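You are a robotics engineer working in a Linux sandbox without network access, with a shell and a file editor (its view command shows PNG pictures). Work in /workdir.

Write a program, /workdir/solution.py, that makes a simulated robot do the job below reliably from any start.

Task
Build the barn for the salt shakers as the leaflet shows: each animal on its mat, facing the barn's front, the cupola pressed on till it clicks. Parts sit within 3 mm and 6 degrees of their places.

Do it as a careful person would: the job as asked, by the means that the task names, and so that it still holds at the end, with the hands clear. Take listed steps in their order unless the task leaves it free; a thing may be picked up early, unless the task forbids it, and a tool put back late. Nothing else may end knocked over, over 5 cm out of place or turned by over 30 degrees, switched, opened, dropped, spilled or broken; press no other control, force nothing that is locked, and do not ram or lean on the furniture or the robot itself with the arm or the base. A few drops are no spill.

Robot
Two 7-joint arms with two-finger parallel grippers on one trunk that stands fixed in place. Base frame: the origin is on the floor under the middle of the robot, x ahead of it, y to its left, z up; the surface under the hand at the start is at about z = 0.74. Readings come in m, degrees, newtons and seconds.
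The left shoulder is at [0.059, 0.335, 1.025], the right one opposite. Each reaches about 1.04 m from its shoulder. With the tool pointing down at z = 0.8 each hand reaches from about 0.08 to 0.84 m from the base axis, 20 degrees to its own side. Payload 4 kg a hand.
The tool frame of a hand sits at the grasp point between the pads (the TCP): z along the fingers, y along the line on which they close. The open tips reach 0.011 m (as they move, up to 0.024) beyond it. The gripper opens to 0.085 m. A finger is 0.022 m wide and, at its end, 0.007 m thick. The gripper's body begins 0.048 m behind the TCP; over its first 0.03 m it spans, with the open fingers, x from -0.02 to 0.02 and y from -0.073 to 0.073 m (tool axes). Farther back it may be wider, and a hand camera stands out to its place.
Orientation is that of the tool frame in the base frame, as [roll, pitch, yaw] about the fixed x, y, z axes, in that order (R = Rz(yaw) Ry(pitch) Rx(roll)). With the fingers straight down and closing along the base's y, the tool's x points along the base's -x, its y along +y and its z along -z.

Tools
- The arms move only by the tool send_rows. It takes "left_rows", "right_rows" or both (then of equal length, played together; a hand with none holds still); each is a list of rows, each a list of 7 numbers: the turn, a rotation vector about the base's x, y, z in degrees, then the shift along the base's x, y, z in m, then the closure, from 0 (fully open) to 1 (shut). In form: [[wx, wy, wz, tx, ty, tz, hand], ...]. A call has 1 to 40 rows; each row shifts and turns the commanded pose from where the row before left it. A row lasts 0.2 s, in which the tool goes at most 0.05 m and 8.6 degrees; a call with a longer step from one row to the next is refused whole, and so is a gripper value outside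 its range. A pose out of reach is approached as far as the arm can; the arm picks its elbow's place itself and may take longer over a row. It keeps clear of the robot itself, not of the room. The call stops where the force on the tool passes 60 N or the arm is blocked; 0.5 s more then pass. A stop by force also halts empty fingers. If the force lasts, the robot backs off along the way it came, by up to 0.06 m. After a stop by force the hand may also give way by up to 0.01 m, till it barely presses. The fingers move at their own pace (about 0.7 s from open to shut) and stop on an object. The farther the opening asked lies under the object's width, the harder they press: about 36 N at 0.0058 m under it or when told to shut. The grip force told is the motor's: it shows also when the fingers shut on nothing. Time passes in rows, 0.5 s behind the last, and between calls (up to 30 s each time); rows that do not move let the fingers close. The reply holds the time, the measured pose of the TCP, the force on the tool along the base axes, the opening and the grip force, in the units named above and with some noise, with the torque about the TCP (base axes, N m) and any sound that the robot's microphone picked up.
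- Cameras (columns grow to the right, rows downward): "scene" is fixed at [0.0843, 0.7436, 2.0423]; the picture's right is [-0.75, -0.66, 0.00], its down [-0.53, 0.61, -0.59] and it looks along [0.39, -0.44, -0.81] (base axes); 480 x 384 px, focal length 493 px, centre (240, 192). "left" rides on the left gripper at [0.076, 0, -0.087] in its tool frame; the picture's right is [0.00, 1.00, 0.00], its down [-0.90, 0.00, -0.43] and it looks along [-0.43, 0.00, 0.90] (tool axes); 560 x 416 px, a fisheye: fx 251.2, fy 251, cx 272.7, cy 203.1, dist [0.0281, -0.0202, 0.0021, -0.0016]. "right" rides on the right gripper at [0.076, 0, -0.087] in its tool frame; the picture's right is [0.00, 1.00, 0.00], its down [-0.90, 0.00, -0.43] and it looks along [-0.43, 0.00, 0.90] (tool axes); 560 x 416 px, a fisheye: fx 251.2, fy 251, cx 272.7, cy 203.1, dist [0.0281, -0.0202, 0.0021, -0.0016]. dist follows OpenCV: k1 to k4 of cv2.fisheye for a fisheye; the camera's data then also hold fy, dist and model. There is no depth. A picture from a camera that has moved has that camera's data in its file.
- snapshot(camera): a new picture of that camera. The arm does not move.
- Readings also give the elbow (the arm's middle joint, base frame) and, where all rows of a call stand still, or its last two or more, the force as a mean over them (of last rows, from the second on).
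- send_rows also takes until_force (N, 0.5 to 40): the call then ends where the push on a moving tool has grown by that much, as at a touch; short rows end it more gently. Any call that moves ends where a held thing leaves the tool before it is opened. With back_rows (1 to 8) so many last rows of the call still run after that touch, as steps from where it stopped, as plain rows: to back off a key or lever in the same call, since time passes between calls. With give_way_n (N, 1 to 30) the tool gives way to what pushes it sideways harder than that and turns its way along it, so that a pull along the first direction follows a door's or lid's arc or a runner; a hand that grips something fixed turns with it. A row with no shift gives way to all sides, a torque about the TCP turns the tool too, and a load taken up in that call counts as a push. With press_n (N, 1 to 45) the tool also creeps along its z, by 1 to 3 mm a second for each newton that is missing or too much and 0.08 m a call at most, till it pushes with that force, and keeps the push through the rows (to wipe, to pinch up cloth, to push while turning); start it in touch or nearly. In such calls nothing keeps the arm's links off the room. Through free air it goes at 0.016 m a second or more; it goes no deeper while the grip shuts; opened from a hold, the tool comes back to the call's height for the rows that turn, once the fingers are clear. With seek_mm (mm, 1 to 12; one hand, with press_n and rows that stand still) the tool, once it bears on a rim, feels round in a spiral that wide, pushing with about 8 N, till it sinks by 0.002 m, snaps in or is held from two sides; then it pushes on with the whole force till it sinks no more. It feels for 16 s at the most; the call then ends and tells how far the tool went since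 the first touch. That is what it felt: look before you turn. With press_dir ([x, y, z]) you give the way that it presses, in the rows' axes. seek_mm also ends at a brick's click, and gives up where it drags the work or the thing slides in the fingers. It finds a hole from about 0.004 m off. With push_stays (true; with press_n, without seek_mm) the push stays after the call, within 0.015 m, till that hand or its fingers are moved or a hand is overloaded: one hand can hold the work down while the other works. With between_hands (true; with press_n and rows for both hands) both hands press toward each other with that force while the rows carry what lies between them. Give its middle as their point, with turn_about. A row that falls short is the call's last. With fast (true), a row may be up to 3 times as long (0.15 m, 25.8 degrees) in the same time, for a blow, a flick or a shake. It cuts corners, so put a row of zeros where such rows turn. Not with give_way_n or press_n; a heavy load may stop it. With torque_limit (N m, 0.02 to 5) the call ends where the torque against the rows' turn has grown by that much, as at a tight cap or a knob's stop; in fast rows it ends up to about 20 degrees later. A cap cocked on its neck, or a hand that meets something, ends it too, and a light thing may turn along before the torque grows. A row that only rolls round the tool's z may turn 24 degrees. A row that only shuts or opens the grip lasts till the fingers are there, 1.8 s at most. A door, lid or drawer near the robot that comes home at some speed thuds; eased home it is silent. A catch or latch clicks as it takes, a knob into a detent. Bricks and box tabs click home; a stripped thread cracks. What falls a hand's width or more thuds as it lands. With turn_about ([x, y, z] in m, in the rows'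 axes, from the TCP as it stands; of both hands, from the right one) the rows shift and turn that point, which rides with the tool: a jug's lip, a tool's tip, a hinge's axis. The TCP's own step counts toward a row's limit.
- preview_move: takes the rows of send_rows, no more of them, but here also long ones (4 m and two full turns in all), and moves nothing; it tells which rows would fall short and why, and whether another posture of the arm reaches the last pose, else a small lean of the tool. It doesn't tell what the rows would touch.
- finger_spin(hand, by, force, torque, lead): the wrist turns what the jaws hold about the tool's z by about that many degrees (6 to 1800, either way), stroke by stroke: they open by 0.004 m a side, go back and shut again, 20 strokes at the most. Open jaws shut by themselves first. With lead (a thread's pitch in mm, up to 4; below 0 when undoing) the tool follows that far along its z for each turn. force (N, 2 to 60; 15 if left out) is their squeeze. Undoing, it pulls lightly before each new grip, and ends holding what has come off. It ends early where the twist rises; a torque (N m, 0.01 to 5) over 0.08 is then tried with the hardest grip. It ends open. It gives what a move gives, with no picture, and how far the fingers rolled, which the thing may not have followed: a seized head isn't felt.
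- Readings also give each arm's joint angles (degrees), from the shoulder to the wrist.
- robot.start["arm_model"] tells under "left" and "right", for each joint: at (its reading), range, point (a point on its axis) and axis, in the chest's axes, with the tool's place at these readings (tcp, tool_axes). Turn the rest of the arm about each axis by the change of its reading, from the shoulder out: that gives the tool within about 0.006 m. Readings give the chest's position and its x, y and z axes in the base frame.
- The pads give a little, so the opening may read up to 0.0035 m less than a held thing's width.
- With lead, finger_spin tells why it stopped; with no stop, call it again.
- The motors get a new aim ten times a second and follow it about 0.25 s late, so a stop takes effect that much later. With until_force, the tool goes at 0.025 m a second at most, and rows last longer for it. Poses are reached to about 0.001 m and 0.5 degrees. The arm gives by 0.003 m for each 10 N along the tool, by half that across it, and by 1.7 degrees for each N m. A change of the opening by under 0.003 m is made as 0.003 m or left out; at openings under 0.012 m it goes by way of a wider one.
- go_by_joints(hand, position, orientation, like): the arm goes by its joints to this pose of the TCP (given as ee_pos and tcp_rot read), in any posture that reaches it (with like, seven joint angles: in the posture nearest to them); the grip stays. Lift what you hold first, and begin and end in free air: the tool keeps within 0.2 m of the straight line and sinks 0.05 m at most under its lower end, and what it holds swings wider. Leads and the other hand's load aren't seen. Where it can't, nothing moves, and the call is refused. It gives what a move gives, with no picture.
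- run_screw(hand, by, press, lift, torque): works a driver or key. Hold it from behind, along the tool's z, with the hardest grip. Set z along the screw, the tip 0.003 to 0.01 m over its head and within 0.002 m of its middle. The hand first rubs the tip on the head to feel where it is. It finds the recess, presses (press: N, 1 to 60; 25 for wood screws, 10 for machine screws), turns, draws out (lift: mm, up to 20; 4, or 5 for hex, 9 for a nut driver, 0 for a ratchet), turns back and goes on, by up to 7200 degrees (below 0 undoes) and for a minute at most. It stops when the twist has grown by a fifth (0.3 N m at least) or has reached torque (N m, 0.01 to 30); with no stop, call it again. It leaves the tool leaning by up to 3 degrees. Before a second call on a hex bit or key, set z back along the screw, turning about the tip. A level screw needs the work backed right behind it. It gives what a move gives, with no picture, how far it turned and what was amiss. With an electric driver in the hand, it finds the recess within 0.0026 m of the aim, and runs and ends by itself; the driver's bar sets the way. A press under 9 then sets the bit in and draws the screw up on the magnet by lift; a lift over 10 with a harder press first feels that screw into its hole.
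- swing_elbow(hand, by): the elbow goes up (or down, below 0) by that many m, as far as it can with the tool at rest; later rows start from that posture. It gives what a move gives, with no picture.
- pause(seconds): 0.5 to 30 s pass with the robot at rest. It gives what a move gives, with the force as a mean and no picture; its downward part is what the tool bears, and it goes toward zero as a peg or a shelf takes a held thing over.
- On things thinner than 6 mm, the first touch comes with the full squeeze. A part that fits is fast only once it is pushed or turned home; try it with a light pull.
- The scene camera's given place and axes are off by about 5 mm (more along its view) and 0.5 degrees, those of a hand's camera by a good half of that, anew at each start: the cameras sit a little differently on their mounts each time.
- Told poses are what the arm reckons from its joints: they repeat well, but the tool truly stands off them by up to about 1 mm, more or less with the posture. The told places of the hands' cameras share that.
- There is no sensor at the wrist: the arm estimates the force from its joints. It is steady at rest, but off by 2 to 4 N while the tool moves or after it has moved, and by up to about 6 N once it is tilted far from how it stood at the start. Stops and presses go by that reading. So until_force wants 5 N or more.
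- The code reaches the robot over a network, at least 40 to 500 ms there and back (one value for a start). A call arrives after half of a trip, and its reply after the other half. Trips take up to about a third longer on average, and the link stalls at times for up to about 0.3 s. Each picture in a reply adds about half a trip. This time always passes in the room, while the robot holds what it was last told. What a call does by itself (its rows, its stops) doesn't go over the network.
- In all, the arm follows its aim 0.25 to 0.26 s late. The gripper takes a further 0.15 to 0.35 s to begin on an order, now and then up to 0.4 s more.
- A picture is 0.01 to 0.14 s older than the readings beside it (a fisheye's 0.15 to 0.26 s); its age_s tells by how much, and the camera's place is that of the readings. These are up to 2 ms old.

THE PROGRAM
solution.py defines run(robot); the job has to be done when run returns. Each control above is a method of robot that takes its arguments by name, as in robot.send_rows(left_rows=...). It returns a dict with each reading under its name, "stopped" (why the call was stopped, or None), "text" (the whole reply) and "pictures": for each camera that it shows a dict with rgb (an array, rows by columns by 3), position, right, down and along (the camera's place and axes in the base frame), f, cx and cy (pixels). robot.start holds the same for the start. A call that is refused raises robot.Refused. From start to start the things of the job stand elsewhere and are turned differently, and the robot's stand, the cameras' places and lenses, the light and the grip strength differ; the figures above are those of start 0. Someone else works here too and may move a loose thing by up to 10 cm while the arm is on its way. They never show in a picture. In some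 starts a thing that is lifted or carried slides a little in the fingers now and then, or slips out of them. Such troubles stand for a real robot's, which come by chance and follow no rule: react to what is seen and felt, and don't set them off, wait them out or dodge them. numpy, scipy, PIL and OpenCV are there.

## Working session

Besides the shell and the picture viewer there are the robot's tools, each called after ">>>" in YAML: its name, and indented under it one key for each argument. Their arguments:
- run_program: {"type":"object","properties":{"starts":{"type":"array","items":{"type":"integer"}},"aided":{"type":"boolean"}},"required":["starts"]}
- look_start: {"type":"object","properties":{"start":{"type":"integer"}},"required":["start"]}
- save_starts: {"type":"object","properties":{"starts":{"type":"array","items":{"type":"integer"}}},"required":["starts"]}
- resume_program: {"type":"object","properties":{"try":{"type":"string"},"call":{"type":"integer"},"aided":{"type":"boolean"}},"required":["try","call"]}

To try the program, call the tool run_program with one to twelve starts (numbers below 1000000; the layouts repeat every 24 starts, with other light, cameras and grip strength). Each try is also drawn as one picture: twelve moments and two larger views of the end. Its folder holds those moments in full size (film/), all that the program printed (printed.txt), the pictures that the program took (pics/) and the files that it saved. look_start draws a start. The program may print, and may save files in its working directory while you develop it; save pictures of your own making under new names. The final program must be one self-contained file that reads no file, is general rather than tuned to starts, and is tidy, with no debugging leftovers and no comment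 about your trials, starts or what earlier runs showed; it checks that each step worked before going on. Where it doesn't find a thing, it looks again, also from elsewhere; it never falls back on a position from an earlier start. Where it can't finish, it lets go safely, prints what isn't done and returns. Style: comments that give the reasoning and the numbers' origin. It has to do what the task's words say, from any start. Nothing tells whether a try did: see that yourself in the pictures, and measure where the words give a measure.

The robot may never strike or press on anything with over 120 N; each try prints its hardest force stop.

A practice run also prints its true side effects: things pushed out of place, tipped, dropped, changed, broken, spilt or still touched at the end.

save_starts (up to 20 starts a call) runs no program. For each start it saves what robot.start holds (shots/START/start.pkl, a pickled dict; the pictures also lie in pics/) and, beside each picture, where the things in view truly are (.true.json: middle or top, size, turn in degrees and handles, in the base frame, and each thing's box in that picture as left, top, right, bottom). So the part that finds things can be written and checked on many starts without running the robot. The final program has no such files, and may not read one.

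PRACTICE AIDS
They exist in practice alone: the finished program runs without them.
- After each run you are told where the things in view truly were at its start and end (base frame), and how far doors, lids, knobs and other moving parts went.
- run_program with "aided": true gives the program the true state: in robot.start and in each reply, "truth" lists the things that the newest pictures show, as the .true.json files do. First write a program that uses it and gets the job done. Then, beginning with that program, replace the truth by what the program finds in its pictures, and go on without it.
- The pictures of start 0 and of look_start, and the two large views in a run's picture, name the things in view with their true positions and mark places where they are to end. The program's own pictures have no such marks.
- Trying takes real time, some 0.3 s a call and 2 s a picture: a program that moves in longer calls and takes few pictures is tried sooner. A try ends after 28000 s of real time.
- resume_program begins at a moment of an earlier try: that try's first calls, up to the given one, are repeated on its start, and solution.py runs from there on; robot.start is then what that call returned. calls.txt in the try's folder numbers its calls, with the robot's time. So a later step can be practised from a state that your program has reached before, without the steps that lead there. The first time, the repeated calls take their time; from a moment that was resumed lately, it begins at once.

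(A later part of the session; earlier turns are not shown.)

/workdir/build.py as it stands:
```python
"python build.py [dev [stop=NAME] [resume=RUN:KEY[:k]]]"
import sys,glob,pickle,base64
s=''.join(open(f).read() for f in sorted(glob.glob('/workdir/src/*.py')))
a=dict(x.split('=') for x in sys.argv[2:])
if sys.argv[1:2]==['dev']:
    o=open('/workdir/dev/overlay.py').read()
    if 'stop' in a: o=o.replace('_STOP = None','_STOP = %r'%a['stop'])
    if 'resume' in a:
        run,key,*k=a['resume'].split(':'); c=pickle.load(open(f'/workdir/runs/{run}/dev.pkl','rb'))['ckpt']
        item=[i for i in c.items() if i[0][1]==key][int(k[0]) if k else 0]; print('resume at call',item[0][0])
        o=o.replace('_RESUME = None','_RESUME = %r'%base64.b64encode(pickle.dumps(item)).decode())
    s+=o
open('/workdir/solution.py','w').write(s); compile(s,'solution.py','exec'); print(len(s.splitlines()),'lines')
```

View /workdir/v/a.png

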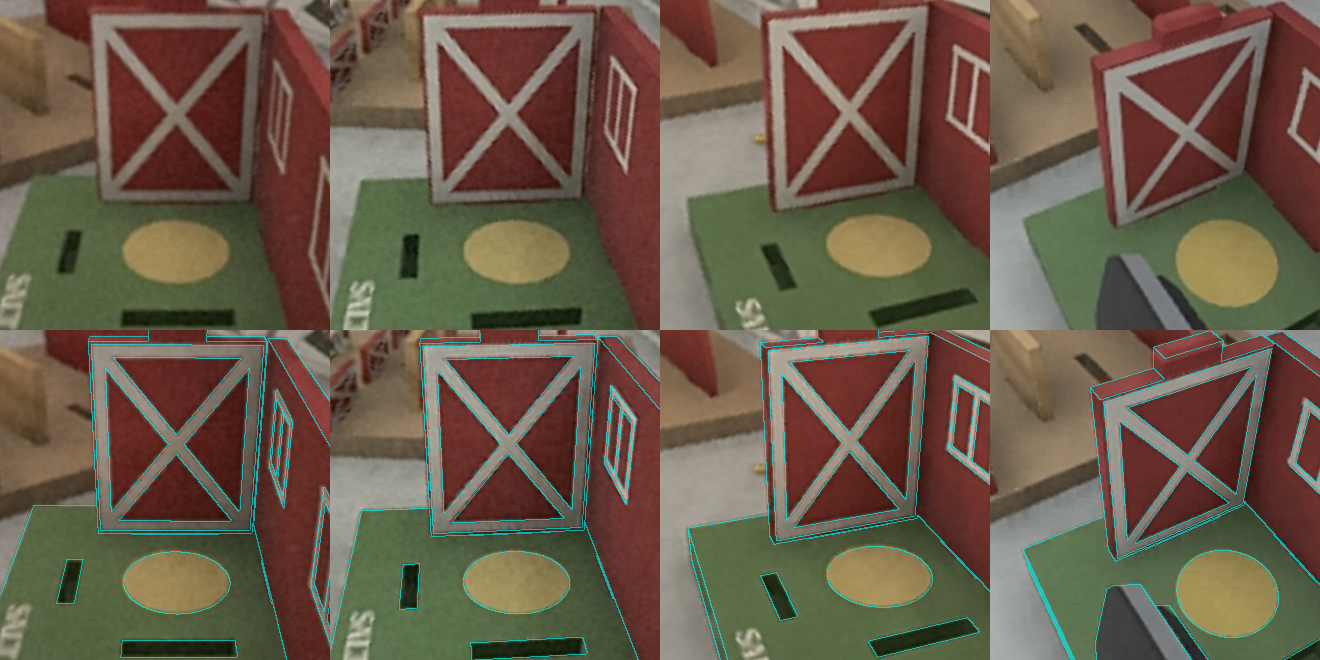

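```bash
cd /workdir && wc -l src/*.py dev/*.py build.py
```

```text
   248 src/a_geometry.py
   220 src/b_shapes.py
   256 src/c_vision.py
   127 src/d_search.py
   205 src/e_arm.py
   124 src/f_grasps.py
   137 src/g_scene.py
   298 src/h_handling.py
   224 src/i_task.py
    53 dev/cam.py
     2 dev/data.py
     2 dev/ed.py
    10 dev/fail.py
    10 dev/fit_animal.py
    44 dev/grip0.py
   183 dev/lab.py
    61 dev/mock.py
   115 dev/overlay.py
    21 dev/survey_test.py
    16 dev/x1.py
    47 dev/x2.py
    30 dev/x3.py
    60 dev/x4.py
    23 dev/x5.py
    83 dev/xlib.py
    13 build.py
  2612 total
```

```bash
cd /workdir && cat src/a_geometry.py src/b_shapes.py
```

```text
import collections
import contextlib
import functools
import itertools
import math

import cv2
import numpy as np
from scipy import fft
from scipy.spatial import ConvexHull
from scipy.spatial.transform import Rotation

# ----------------------------------------------------------------------------
# Poses and solids. All lengths are mm and all angles degrees; a pose is a 4x4.
# ----------------------------------------------------------------------------


def pose(x=0.0, y=0.0, z=0.0, yaw=0.0, pitch=0.0, roll=0.0):
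    (ca, sa), (cb, sb), (cc, sc) = ((math.cos(a), math.sin(a)) for a in map(math.radians, (yaw, pitch, roll)))
    return np.array([[ca * cb, ca * sb * sc - sa * cc, ca * sb * cc + sa * sc, x],
                     [sa * cb, sa * sb * sc + ca * cc, sa * sb * cc - ca * sc, y],
                     [-sb, cb * sc, cb * cc, z], [0, 0, 0, 1]])


def frame(origin, axes):
    T = np.eye(4)
    T[:3, :3], T[:3, 3] = axes, origin
    return T


def inv(T):
    return np.linalg.inv(T)     # transposing would let rounding errors grow from move to move


def apply(T, points):
    return np.asarray(points, float) @ T[:3, :3].T + T[:3, 3]


def shifted(T, by):
    return frame(T[:3, 3] + by, T[:3, :3])


def raised(T, by):
    return shifted(T, (0, 0, by))


def spin(rotvec):
    return cv2.Rodrigues(np.radians(np.array(rotvec, float)))[0]


def turn_between(A, B):
    """The rotation vector, in the outer axes, that turns pose A into pose B."""
    return Rotation.from_matrix(B[:3, :3] @ A[:3, :3].T).as_rotvec(degrees=True)


def apart(A, B):
    """Distance and angle between two poses."""
    return norm(B[:3, 3] - A[:3, 3]), norm(turn_between(A, B))


def heading(T):
    return math.degrees(math.atan2(T[1, 0], T[0, 0]))


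def wrap(angle):
    return (angle + 180) % 360 - 180


def norm(v):
    return float(np.linalg.norm(v))


def unit(v):
    return np.asarray(v, float) / norm(v)


def angle(u, v):
    return math.degrees(math.acos(min(max(unit(u) @ unit(v), -1), 1)))


def between(A, B, step, turn):
    """Poses from after A up to B on the straight way, at most a step and a turn apart."""
    count = max(1, *np.ceil(np.divide(apart(A, B), (step, turn))))
    shift, rotvec = B[:3, 3] - A[:3, 3], turn_between(A, B)
    return [frame(A[:3, 3] + t * shift, spin(t * rotvec) @ A[:3, :3]) for t in np.arange(1, count + 1) / count]


class Hull:
    """A convex solid with flat faces. As paint it only recolours what it encloses."""

    def __init__(self, points, colour, paint=False):
        hull = ConvexHull(points)
        planes = np.unique(hull.equations.round(5), axis=0)
        self.normals, self.offsets = planes[:, :3], -planes[:, 3]
        self.corners = hull.points[hull.vertices]
        self.triangles = hull.points[hull.simplices]
        self.colour, self.paint = np.float32(colour), paint

    def outside(self, points):
        """How far the points are outside (a lower bound); negative inside."""
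        return (self.normals @ points.T - self.offsets[:, None]).max(0)

    def skin(self, step):
        """Points all over the surface, about a step apart."""
        points = []
        for a, b, c in self.triangles:
            n = int(max(norm(b - a), norm(c - a), norm(c - b)) / step) + 1
            i, j = np.tril_indices(n + 1)
            points.append(a + np.outer(i, b - a) / n + np.outer(j, c - b) / n)
        return np.concatenate(points)

    def cast(self, eye, x, y):
        """Inverse depth (0 for a miss) and normal of what the rays (x, y, 1) of a
        pinhole at the pose `eye` hit. A plane's inverse depth is linear in x and y."""
        gaps = self.offsets - self.normals @ eye[:3, 3]
        front = gaps < 0
        if not front.any():
            return None
        k = np.float32(self.normals @ eye[:3, :3] / np.where(gaps == 0, 1e-6, gaps)[:, None])[:, :, None, None]
        planes = k[:, 0] * x + (k[:, 1] * y + k[:, 2])
        entries = planes[front]
        near = entries.min(0)
        hit = near > planes[~front].max(0, initial=0)
        return near * hit, lambda where: self.normals[front][entries[:, where].argmin(0)]


class Egg:
    """An ellipsoid, turned about its centre by roll, pitch and yaw."""

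    def __init__(self, centre, radii, colour, roll=0, pitch=0, yaw=0, paint=False):
        self.centre, self.radii = np.array(centre, float), np.array(radii, float)
        self.axes = pose(yaw=yaw, pitch=pitch, roll=roll)[:3, :3]
        self.squash = (self.axes / self.radii).T        # maps it onto the unit ball
        self.corners = self.centre + np.array(list(itertools.product(*zip(-self.radii, self.radii)))) @ self.axes.T
        self.colour, self.paint = np.float32(colour), paint

    def outside(self, points):
        q = (points - self.centre) @ self.squash.T
        size = np.linalg.norm(q, axis=-1) + 1e-9
        return size * (size - 1) / (np.linalg.norm(q / self.radii, axis=-1) + 1e-9)

    def skin(self, step):
        n = int(13 * (self.radii.max() / step) ** 2) + 12
        z = np.linspace(-1, 1, n)
        turn, r = 2.39996 * np.arange(n), np.sqrt(1 - z * z)       # the golden angle spreads them evenly
        return self.centre + (np.c_[r * np.cos(turn), r * np.sin(turn), z] * self.radii) @ self.axes.T

    def cast(self, eye, x, y):
        start = self.squash @ (eye[:3, 3] - self.centre)
        far = start @ start - 1
        if far <= 0:
            return None
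        rays = [m[0] * x + (m[1] * y + m[2]) for m in self.squash @ eye[:3, :3]]
        along = -sum(s * r for s, r in zip(start, rays))
        root = along * along - far * sum(r * r for r in rays)
        near = np.float32((along + np.sqrt(np.abs(root))) / far * ((root > 0) & (along > 0)))

        def normal(where):
            n = (start + np.stack([r[where] for r in rays], -1) / near[where][:, None]) @ self.squash
            return n / np.linalg.norm(n, axis=1, keepdims=True)
        return near, normal


def box(x, y, z, colour, paint=False):
    """A box; each extent is a (low, high) pair, or a full size about zero."""
    return Hull(list(itertools.product(*[(-e / 2, e / 2) if np.isscalar(e) else e for e in (x, y, z)])), colour, paint)


def around(middle, size):
    return middle - size / 2, middle + size / 2


def plate(outline, thickness, colour, paint=False):
    """An (x, z) outline given a thickness along y."""
    sides = (-thickness / 2, thickness / 2) if np.isscalar(thickness) else thickness
    return Hull([(x, y, z) for x, z in outline for y in sides], colour, paint)


def mirrored(outline):
    return list(outline) + [(-x, z) for x, z in outline]


def lathe(profile, colour, x=0, y=0, sides=24, paint=False):
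    """A round solid about an upright axis, from (radius, z) pairs."""
    turns = np.arange(sides) * 2 * np.pi / sides
    grow = 2 / (1 + math.cos(math.pi / sides))      # so that the polygon has the circle's mean width
    return Hull([(x + grow * r * math.cos(a), y + grow * r * math.sin(a), z) for r, z in profile for a in turns],
                colour, paint)


class Shape:
    """A rigid thing made of solids."""

    def __init__(self, *solids, shaded=True):
        self.solids, self.shaded = solids, shaded
        self.matter = [s for s in solids if not s.paint]
        corners = np.concatenate([s.corners for s in self.matter])
        self.low, self.high = corners.min(0), corners.max(0)
        self.corners = np.array(list(itertools.product(*zip(self.low, self.high))))
        self.middle, self.radius = (self.low + self.high) / 2, norm(self.high - self.low) / 2
        self.lows, self.highs = (np.array([end(s.corners, axis=0) for s in self.matter]) for end in (np.min, np.max))
        self.skins = {}

    def outside(self, points):
        return np.min([s.outside(points) for s in self.matter], axis=0)

    def nearest(self, points, limit):
        """The least distance of any of the points, if that is under the limit."""
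        far = max(limit, 0)
        for axis in (2, 1, 0):
            points = points[np.abs(points[:, axis] - self.middle[axis]) < self.high[axis] - self.middle[axis] + far]
            if not len(points):
                return limit
        near = np.all((self.lows < points.max(0) + far) & (self.highs > points.min(0) - far), axis=1)
        return min((self.matter[index].outside(points).min() for index in np.flatnonzero(near)), default=limit)

    def skin(self, step):
        """Points all over the surface. The corners come first, so that thinning out keeps them."""
        if step not in self.skins:
            points = np.concatenate([s.corners for s in self.matter] + [s.skin(step) for s in self.matter])
            points = points[np.abs(self.outside(points)) < 0.5]
            self.skins[step] = points[np.unique(np.round(points / (0.6 * step)), axis=0, return_index=True)[1]]
        return self.skins[step]


class Room:
    """Things, as (shape, pose), to keep clear of."""

    def __init__(self, things):
        self.things = [(shape, inv(T)) for shape, T in things]
        corners = np.array([apply(T, shape.corners) for shape, T in things]).reshape(-1, 8, 3)
        self.low, self.high = corners.min(1), corners.max(1)

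    def gaps(self, things, limit):
        """The distance, up to a limit, of each pair that may be nearer than that; below 0 where they overlap."""
        far = max(limit, 0)
        for shape, T in things:
            corners = apply(T, shape.corners)
            for index in np.flatnonzero(np.all((self.low < corners.max(0) + far) & (self.high > corners.min(0) - far), axis=1)):
                other, back = self.things[index]
                skin = shape.skin(12 if limit >= 15 else max(2.5, round(shape.radius / 25)))
                yield other.nearest(apply(back @ T, skin), limit)

    def gap(self, things, limit):
        return min([limit, *self.gaps(things, limit)])

    def clears(self, things, gap):
        return all(found >= gap for found in self.gaps(things, gap))


# ----------------------------------------------------------------------------
# The kit, measured with the hand cameras.
# ----------------------------------------------------------------------------

TABLE_Z = 740
TABLE_GREY = (170, 170, 170)
TABLE = Shape(box(4000, 4000, (-200, 0), TABLE_GREY)), pose(z=TABLE_Z)
GREEN, YELLOW, RED, TRIM = (80, 115, 62), (195, 160, 70), (145, 50, 45), (225, 215, 200)
WOOD, BOARD, SLATE, BLACK, GOLD = (200, 160, 108), (148, 118, 88), (79, 81, 87), (40, 40, 40), (210, 172, 80)

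TAB = 10
STALL, SIDE, MAT_Y, BACK_Y, GATE_Y = 83.2, 124.7, 4.5, 46, -39.5


def slot(x, y, length, width, top, colour):
    return box(around(x, length), around(y, width), around(top, 1), colour, paint=True)


def mat(x, y, top, colour):
    return Egg((x, y, top), (22, 22, 0.5), colour, paint=True)


def pair(centre, radii, colour, roll=0, pitch=0, yaw=0, paint=False):
    """An ellipsoid and its mirror image in the plane x = 0."""
    return [Egg(np.multiply(centre, (side, 1, 1)), radii, colour, roll, side * pitch, side * yaw, paint) for side in (-1, 1)]


def ball(centre, radius, colour):
    return Egg(centre, (radius,) * 3, colour)


def tab(x, width, thickness, colour):
    return box(around(x, width), thickness, (-TAB, 0), colour)


def bar(a, b, width, thickness, colour=TRIM):
    """A strip of trim from a to b (x, z), on both faces of a plate."""
    side = unit((a[1] - b[1], b[0] - a[0])) * width / 2
    return plate([np.add(end, sign * side) for end in (a, b) for sign in (-1, 1)], thickness + 1, colour, paint=True)


def framed(x, width, low, high, strip, thickness, crossed):
    inner = around(x, width - 2 * strip), (low + strip, high - strip)
    (x0, x1), (z0, z1) = inner
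    bars = [((x0, z0), (x1, z1)), ((x0, z1), (x1, z0))] if crossed else [((x, z0), (x, z1))]
    return [box(around(x, width), thickness + 1, (low, high), TRIM, paint=True),
            box(inner[0], thickness + 1, inner[1], RED, paint=True), *(bar(a, b, strip, thickness) for a, b in bars)]


PIT = (30, 40, 26)
BASE = Shape(box(296, 132, (-20, 0), GREEN),
             *(slot(x, BACK_Y, 31, 9, 0, PIT) for x in (-STALL, STALL)),
             *(slot(x, MAT_Y, 9, 41, 0, PIT) for x in (-SIDE, -STALL / 2, STALL / 2, SIDE)),
             *(slot(x, GATE_Y, 31, 7, 0, PIT) for x in (-STALL, 0, STALL)),
             *(mat(x, MAT_Y, 0, YELLOW) for x in (-STALL, 0, STALL)))

WALL_HIGH = 90
BACK_WALL = Shape(box(257, 8, (0, 89), RED), *(tab(x, 30, 8, RED) for x in (-STALL, STALL)),
                  *(s for x in (-STALL, 0, STALL) for s in framed(x, 36, 43.5, 77, 3.5, 8, crossed=False)))
END_WALL = Shape(box(72, 8, (0, WALL_HIGH), RED), tab(0, 40, 8, RED), box(24, 8, (WALL_HIGH, WALL_HIGH + 9), RED),
                 *framed(0, 69.6, 1, 89, 5.5, 8, crossed=True))
DIVIDER = Shape(box(72, 8, (0, 50), WOOD), tab(0, 40, 8, WOOD))
GATE = Shape(box(67.6, 6, (0, 28), RED), tab(0, 30, 6, RED), *framed(0, 65.5, 1, 27, 3.5, 6, crossed=True))
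GABLE = Shape(plate(mirrored([(95, 0), (95, 19), (69, 78.7), (0, 108.5)]), 6, RED),
              *(tab(x, 30, 6, RED) for x in (-50, 50)), *framed(0, 32, 57.7, 89.2, 3.7, 6, crossed=True))
RAIL = Shape(box(170, 6, (0, 5), TRIM), box(170, 6, (16, 22), TRIM), *(tab(x, 30, 6, TRIM) for x in (-50, 50)),
             *(box(around(x, 6), 5, (0, 20), TRIM) for x in np.linspace(-81, 81, 9)))
LOFT_THICK, LOFT_MAT, LOFT_SLOT_Y, EAVE_X = 12, 40, 38, 105.3
KNOT = (70, 55, 40)
LOFT = Shape(box(276, 102, (-LOFT_THICK, 0), WOOD), box(10, 40, (0, 28), WOOD),
             *(s for side in (-1, 1) for s in (
                 slot(side * SIDE, 0, 9, 25, 0, KNOT), slot(side * EAVE_X, 0, 9, 61, 0, KNOT),
                 slot(side * 50, LOFT_SLOT_Y, 31, 7, 0, KNOT), slot(side * 50, -LOFT_SLOT_Y, 31, 7, 0, KNOT),
                 mat(side * LOFT_MAT, 0, 0, YELLOW))))


def gambrel(thickness, y, colour):
    eave, knee, ridge = np.array([(114, 10), (78.7, 89), (0, 123.4)])
    inner = [corner - thickness * np.array(way) for corner, way in ((eave, (1.08, 0)), (knee, (0.66, 0.8)), (ridge, (0, 1.08)))]
    return [plate(np.multiply(outline, (side, 1)), y, colour) for side in (-1, 1)
            for outline in ([eave, knee, *inner[:2]], [knee, ridge, *inner[1:]])]


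PLINTH = 140
ROOF = Shape(*gambrel(5, 93, SLATE), *gambrel(7.5, (-48.6, -46.5), TRIM), *gambrel(7.5, (46.5, 48.6), TRIM),
             *(box(around(x, 16), 94, (0, 13), TRIM) for x in (-EAVE_X, EAVE_X)),
             *(box(around(x, 8), 60, (-TAB, 0), WOOD) for x in (-EAVE_X, EAVE_X)),
             box(32, 32, (110, PLINTH), TRIM), lathe([(5, 130), (5, 147), (4, 149)], BOARD))
RACK_HOLE = 118.5
RACK = Shape(box(270, 290, (-16, 0), BOARD), slot(RACK_HOLE, 0, 7.7, 7.7, 0, BLACK))
RACK_PLACES = {"back wall": (0, 125), "gable": (0, 75), "left end wall": (-55, 25), "right end wall": (55, 25),
               "left divider": (-55, -25), "right divider": (55, -25),
               "left gate": (-98, -75), "middle gate": (0, -75), "right gate": (98, -75), "rail": (0, -125)}


def legs(x, y, radius, high, colour):
    return [lathe([(radius, 0), (radius, high)], colour, i * x, j * y, sides=8) for i in (-1, 1) for j in (-1, 1)]


def eyes(x, y, z):
    return pair((x, y, z), (1.5, 1.5, 1.5), BLACK)


def holes(y, z, colour):
    return Egg((0, y, z), (4.2, 0.8, 2), np.multiply(colour, 0.55), paint=True)


# An animal's origin lies under the middle of its body, and it faces its own -y, as the barn does.
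HIDE, SPOT, PINK, BROWN, DARK_BROWN = (215, 212, 205), (70, 68, 68), (196, 135, 142), (112, 84, 64), (85, 66, 52)
ORANGE, FUR = (172, 105, 55), (122, 122, 125)
COW = Shape(Egg((0, 0, 30.2), (12.9, 18, 13), HIDE), ball((0, -16.5, 46.9), 10.4, HIDE), *legs(8.6, 9.6, 3.8, 22, (140, 135, 120)),
            *pair((13.4, -14.7, 50.8), (4.9, 1.8, 2.7), HIDE), *pair((5.5, -15.7, 58.8), (1.4, 1.4, 5.4), (205, 192, 162), pitch=27),
            Egg((0, -25.7, 44.3), (6.5, 3.7, 4.6), PINK), *eyes(5.1, -24.6, 51.6), ball((0, -20.6, 34.3), 3.1, RED),
            Egg((0, 18.8, 25.7), (1.3, 1.3, 8.7), (140, 135, 120)), holes(2.7, 42.5, HIDE),
            *(Egg(at, radii, SPOT, paint=True) for at, radii in (((2.2, 13.5, 36.9), (6.3, 3.5, 7)), ((-9.6, 8.1, 25.4), (3.5,) * 3),
                                                                 ((-7.9, -12.4, 24.4), (6,) * 3), ((9.1, -11.1, 35.3), (6,) * 3))))
PIG = Shape(Egg((0, 0, 22.8), (15, 18.4, 13.8), PINK), Egg((0, -16.1, 25.8), (10.4, 9.3, 10.8), PINK),
            *legs(8.2, 10.5, 3.8, 15, (155, 110, 105)), *pair((7.5, -15.9, 36.4), (3.6, 1.9, 5.2), PINK, roll=20, pitch=23),
            Egg((0, -25, 22.8), (6.4, 3.4, 5), (195, 150, 145)), *eyes(5.2, -23.6, 30.5),
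            Egg((0, 19.5, 28.5), (1.2, 3.6, 3.9), PINK), holes(3.7, 36, PINK))
RABBIT = Shape(Egg((0, 0, 17.9), (14.8, 17.4, 15.7), FUR), lathe([(10.2, 0), (10.2, 5)], FUR, sides=16),
               Egg((0, -14.3, 35.6), (10.3, 11.6, 9.7), FUR), *pair((5, -8, 57.2), (3.5, 2.8, 16.5), FUR, roll=-15, pitch=7.4),
               *pair((13, 3.6, 12), (4.8, 10.3, 9.1), FUR), *pair((7.3, -16.9, 4), (4.6, 7.5, 3.7), FUR),
               ball((0, -25.8, 34.2), 1.8, PINK), *eyes(7.3, -21.2, 38.9), ball((0, 16.7, 12.2), 5.1, (180, 178, 170)),
               Egg((0, -10.9, 26.9), (9.8, 9.8, 2), YELLOW, roll=11), holes(3.3, 33.3, FUR))
HEN = Shape(Egg((0, 0, 18.8), (16.2, 19.7, 16.3), ORANGE), lathe([(10, 0), (10, 5)], ORANGE, sides=16),
            Egg((0, -11.4, 37.5), (8.3, 8.3, 15.7), ORANGE, roll=-6.7), Egg((0, -12.8, 54.6), (7.9, 8.8, 7.8), ORANGE),
            Egg((0, -23, 53.3), (2, 4.1, 2), YELLOW), *eyes(6.5, -17.4, 56.2), Egg((0, -20.5, 47), (1.8, 2.3, 4.2), RED),
            *(Egg((0, y, z), (1.6, 3.1, 4.4), RED) for y, z in ((-17.4, 62.7), (-12.9, 63.8), (-8.3, 62.8))),
            *pair((16.3, 2.7, 22.1), (3, 13.3, 8.4), (100, 74, 55)), Egg((0, 16.6, 38.3), (2.8, 4.5, 13), ORANGE, roll=-17),
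            *pair((6.4, 17.1, 34.5), (2.6, 4.2, 11.3), ORANGE, roll=-16, pitch=13), holes(3, 34.8, ORANGE))
OWL = Shape(lathe([(10, 0), (16.5, 9.5), (18.8, 20.3), (17.8, 34.7), (17.1, 51.8), (14.2, 58.4), (6.6, 64), (0, 64.6)], BROWN, sides=20),
            *pair((7.7, -15.6, 50), (7.6, 2.3, 7.6), TRIM), *pair((8, -17.2, 50), (4.3, 1.5, 4.3), ORANGE),
            *pair((7.6, -18.4, 49.8), (2.3, 1, 2.3), BLACK), Egg((0, -18.5, 42.8), (2, 2, 4.7), BLACK),
            *pair((11.5, -2.7, 65.1), (2.5, 2.4, 6.5), BROWN, pitch=23.4), *pair((17.7, 2.5, 27.4), (2.5, 10.8, 16.6), DARK_BROWN),
            *pair((5.3, -14.8, 2.1), (4.1, 5.2, 2.1), ORANGE), Egg((0, -14.3, 20.5), (12, 8, 12.5), TRIM, paint=True),
            holes(0, 64.6, BROWN))
CUPOLA_HIGH = 33
CUPOLA = Shape(lathe([(12.8, 0), (12.8, 22)], (125, 45, 40)), lathe([(16, 22), (16, 24.2), (6.3, CUPOLA_HIGH)], SLATE),
               Egg((0, 0, CUPOLA_HIGH), (4.8, 4.8, 0.5), (30, 30, 30), paint=True))
# The vane's origin is under its collar; its arrow points along its own x.
ARROW_Z, BRASS = 20.6, (145, 115, 58)
VANE = Shape(lathe([(1.4, -12.4), (2.7, -9), (2.7, ARROW_Z - 3)], BRASS, sides=12), lathe([(6, 0), (6, 2.5)], BRASS, sides=16),
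             *(plate([(x, ARROW_Z + side * z) for x, z in outline for side in (-1, 1)], 3, GOLD) for outline in
               ([(-26, 8), (-17, 8), (-13, 3)], [(-15, 3), (15, 3)], [(12, 8), (26.2, 0)])))


def leaflet(high):
    """The leaflet up to a height, with its sheet in the plane y = 0 and its pictures as blots."""
    blots = [(-163, 215, 35, 11), (-79, 228, 28, 12), (-82, 202, 35, 11), (0, 210, 34, 18), (81, 216, 32, 19), (163, 214, 40, 28),
             (-162, 126, 32, 19), (-81, 127, 34, 25), (0, 124, 28, 27), (81, 118, 38, 25), (163, 126, 32, 28),
             (-161, 38, 25, 29), (-81, 48, 7, 9), (-80, 12, 34, 10), (0, 10, 22, 10), (81, 38, 32, 30), (163, 43, 41, 18)]
    stand = Hull([(x, y, z) for x in (-170, 170) for y, z in ((3, 0), (3, high), (0.43 * high, 0.25 * high))], TABLE_GREY)
    return Shape(box(424, (0, 3), (0, high), (235, 228, 215)), stand,
                 *(Egg((x, 0, z), (rx, 1, rz), (125, 105, 88), paint=True) for x, z, rx, rz in blots))


ANIMALS = {"cow": COW, "pig": PIG, "rabbit": RABBIT, "hen": HEN, "owl": OWL}
SMALL = (*ANIMALS, "cupola", "vane")
SHAPES = {"base": BASE, "back wall": BACK_WALL, "gable": GABLE, "rail": RAIL, "rack": RACK, "loft": LOFT, "roof": ROOF,
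          "cupola": CUPOLA, "vane": VANE, "leaflet": leaflet(300), **ANIMALS,
          **dict.fromkeys(("left end wall", "right end wall"), END_WALL),
          **dict.fromkeys(("left divider", "right divider"), DIVIDER),
          **dict.fromkeys(("left gate", "middle gate", "right gate"), GATE)}


# ----------------------------------------------------------------------------
# The gripper, in its tool frame. It is drawn to hide what it hides, and its
# outline in its own camera's picture tells how that camera sits on its mount.
# ----------------------------------------------------------------------------

OPEN = 85.2
MOUNT = pose(76.4, 0, -87, pitch=-25.5) @ pose(yaw=90)     # the camera as the data sheet has it


def tip_rise(width):
    """How much farther than when open the fingers reach: they swing on links of 57.5 mm."""
    return math.sqrt(57.5 ** 2 - (37 + (width - OPEN) / 2) ** 2) - 44


def tip_reach(width):
    return 11 + tip_rise(width)


@functools.lru_cache(maxsize=None)
def gripper(width):
    swing = np.array([(width - OPEN) / 2, tip_rise(width)])
    turn = math.atan2(37, 44) - math.atan2(*(swing + (37, 44)))
    root, crank = np.array([13.2, -77.5]), np.array([30.6, -83.5])
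    inner, outer = swing + (50.2, -33.5), swing + (68.2, -40)
    knee = crank + spin((0, 0, math.degrees(turn)))[:2, :2] @ (31.5, -4.1)
    ring = np.array([(math.cos(a), math.sin(a)) for a in np.arange(16) * math.pi / 8])

    def link(a, b, radius):
        return np.r_[a + radius * ring, b + radius * ring]

    # Each piece: its half thickness along x and its (y, z) outline.
    pieces = [(7.1, swing + [(48, -35), (56, -35), (56, 4.6), (48, 4.6)]),
              (9.2, swing + [(50, -29.3), (68, -35.8), (68, -41.9), (46, -41.9)]),
              (12.15, link(inner, 0.6 * inner + 0.4 * root, 5.75)),
              (17.3, link(0.63 * inner + 0.37 * root, root, 5.95)),
              (12, link(outer, knee, 5.95)), (11, link(knee, crank, 6.5)),
              (8, [(0, -49.4), (8.2, -47.2), (15.95, -47.2), (15.95, -60), (0, -60)]),
              (10.9, [(0, -51.3), (15.95, -51.3), (20.15, -53.45), (26, -60), (0, -60)]),
              (7.7, [(0, -58), (20, -58), (32, -66), (44.6, -85), (0, -90)])]
    pad = np.add(mirrored([(10.9, -26.1), (10.9, 8.05), (7.9, 11.1)]), (0, swing[1]))
    pads = [plate(pad, side * (swing[0] + np.array([42.65, 49.25])), BLACK) for side in (-1, 1)]
    rest = [Hull([(x, side * y, z) for x in (-half, half) for y, z in outline], BLACK)
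            for half, outline in pieces for side in (-1, 1)]
    return Shape(*pads, *rest, shaded=False)


# What lies behind the gripper: the wrist, the gripper's housing, and the camera on its bracket.
SHELL = (205, 205, 205)
WRIST = Shape(lathe([(46, -355), (46, -140)], SHELL, sides=12), lathe([(38, -142), (38, -84)], BLACK, sides=12),
              box((-58, 0), 44, (-120, -79), BLACK), box((60, 102), 40, (-125, -78), BLACK), box((30, 62), 30, (-125, -95), BLACK))
UPPER_ARM, FOREARM, WRIST_BACK = 420, 315, 311      # shoulder to elbow to wrist to TCP, from the arm's model
LINKS = [Shape(lathe([(52, -45), (52, length + 45)], SHELL, sides=10)) for length in (UPPER_ARM, FOREARM)]
```

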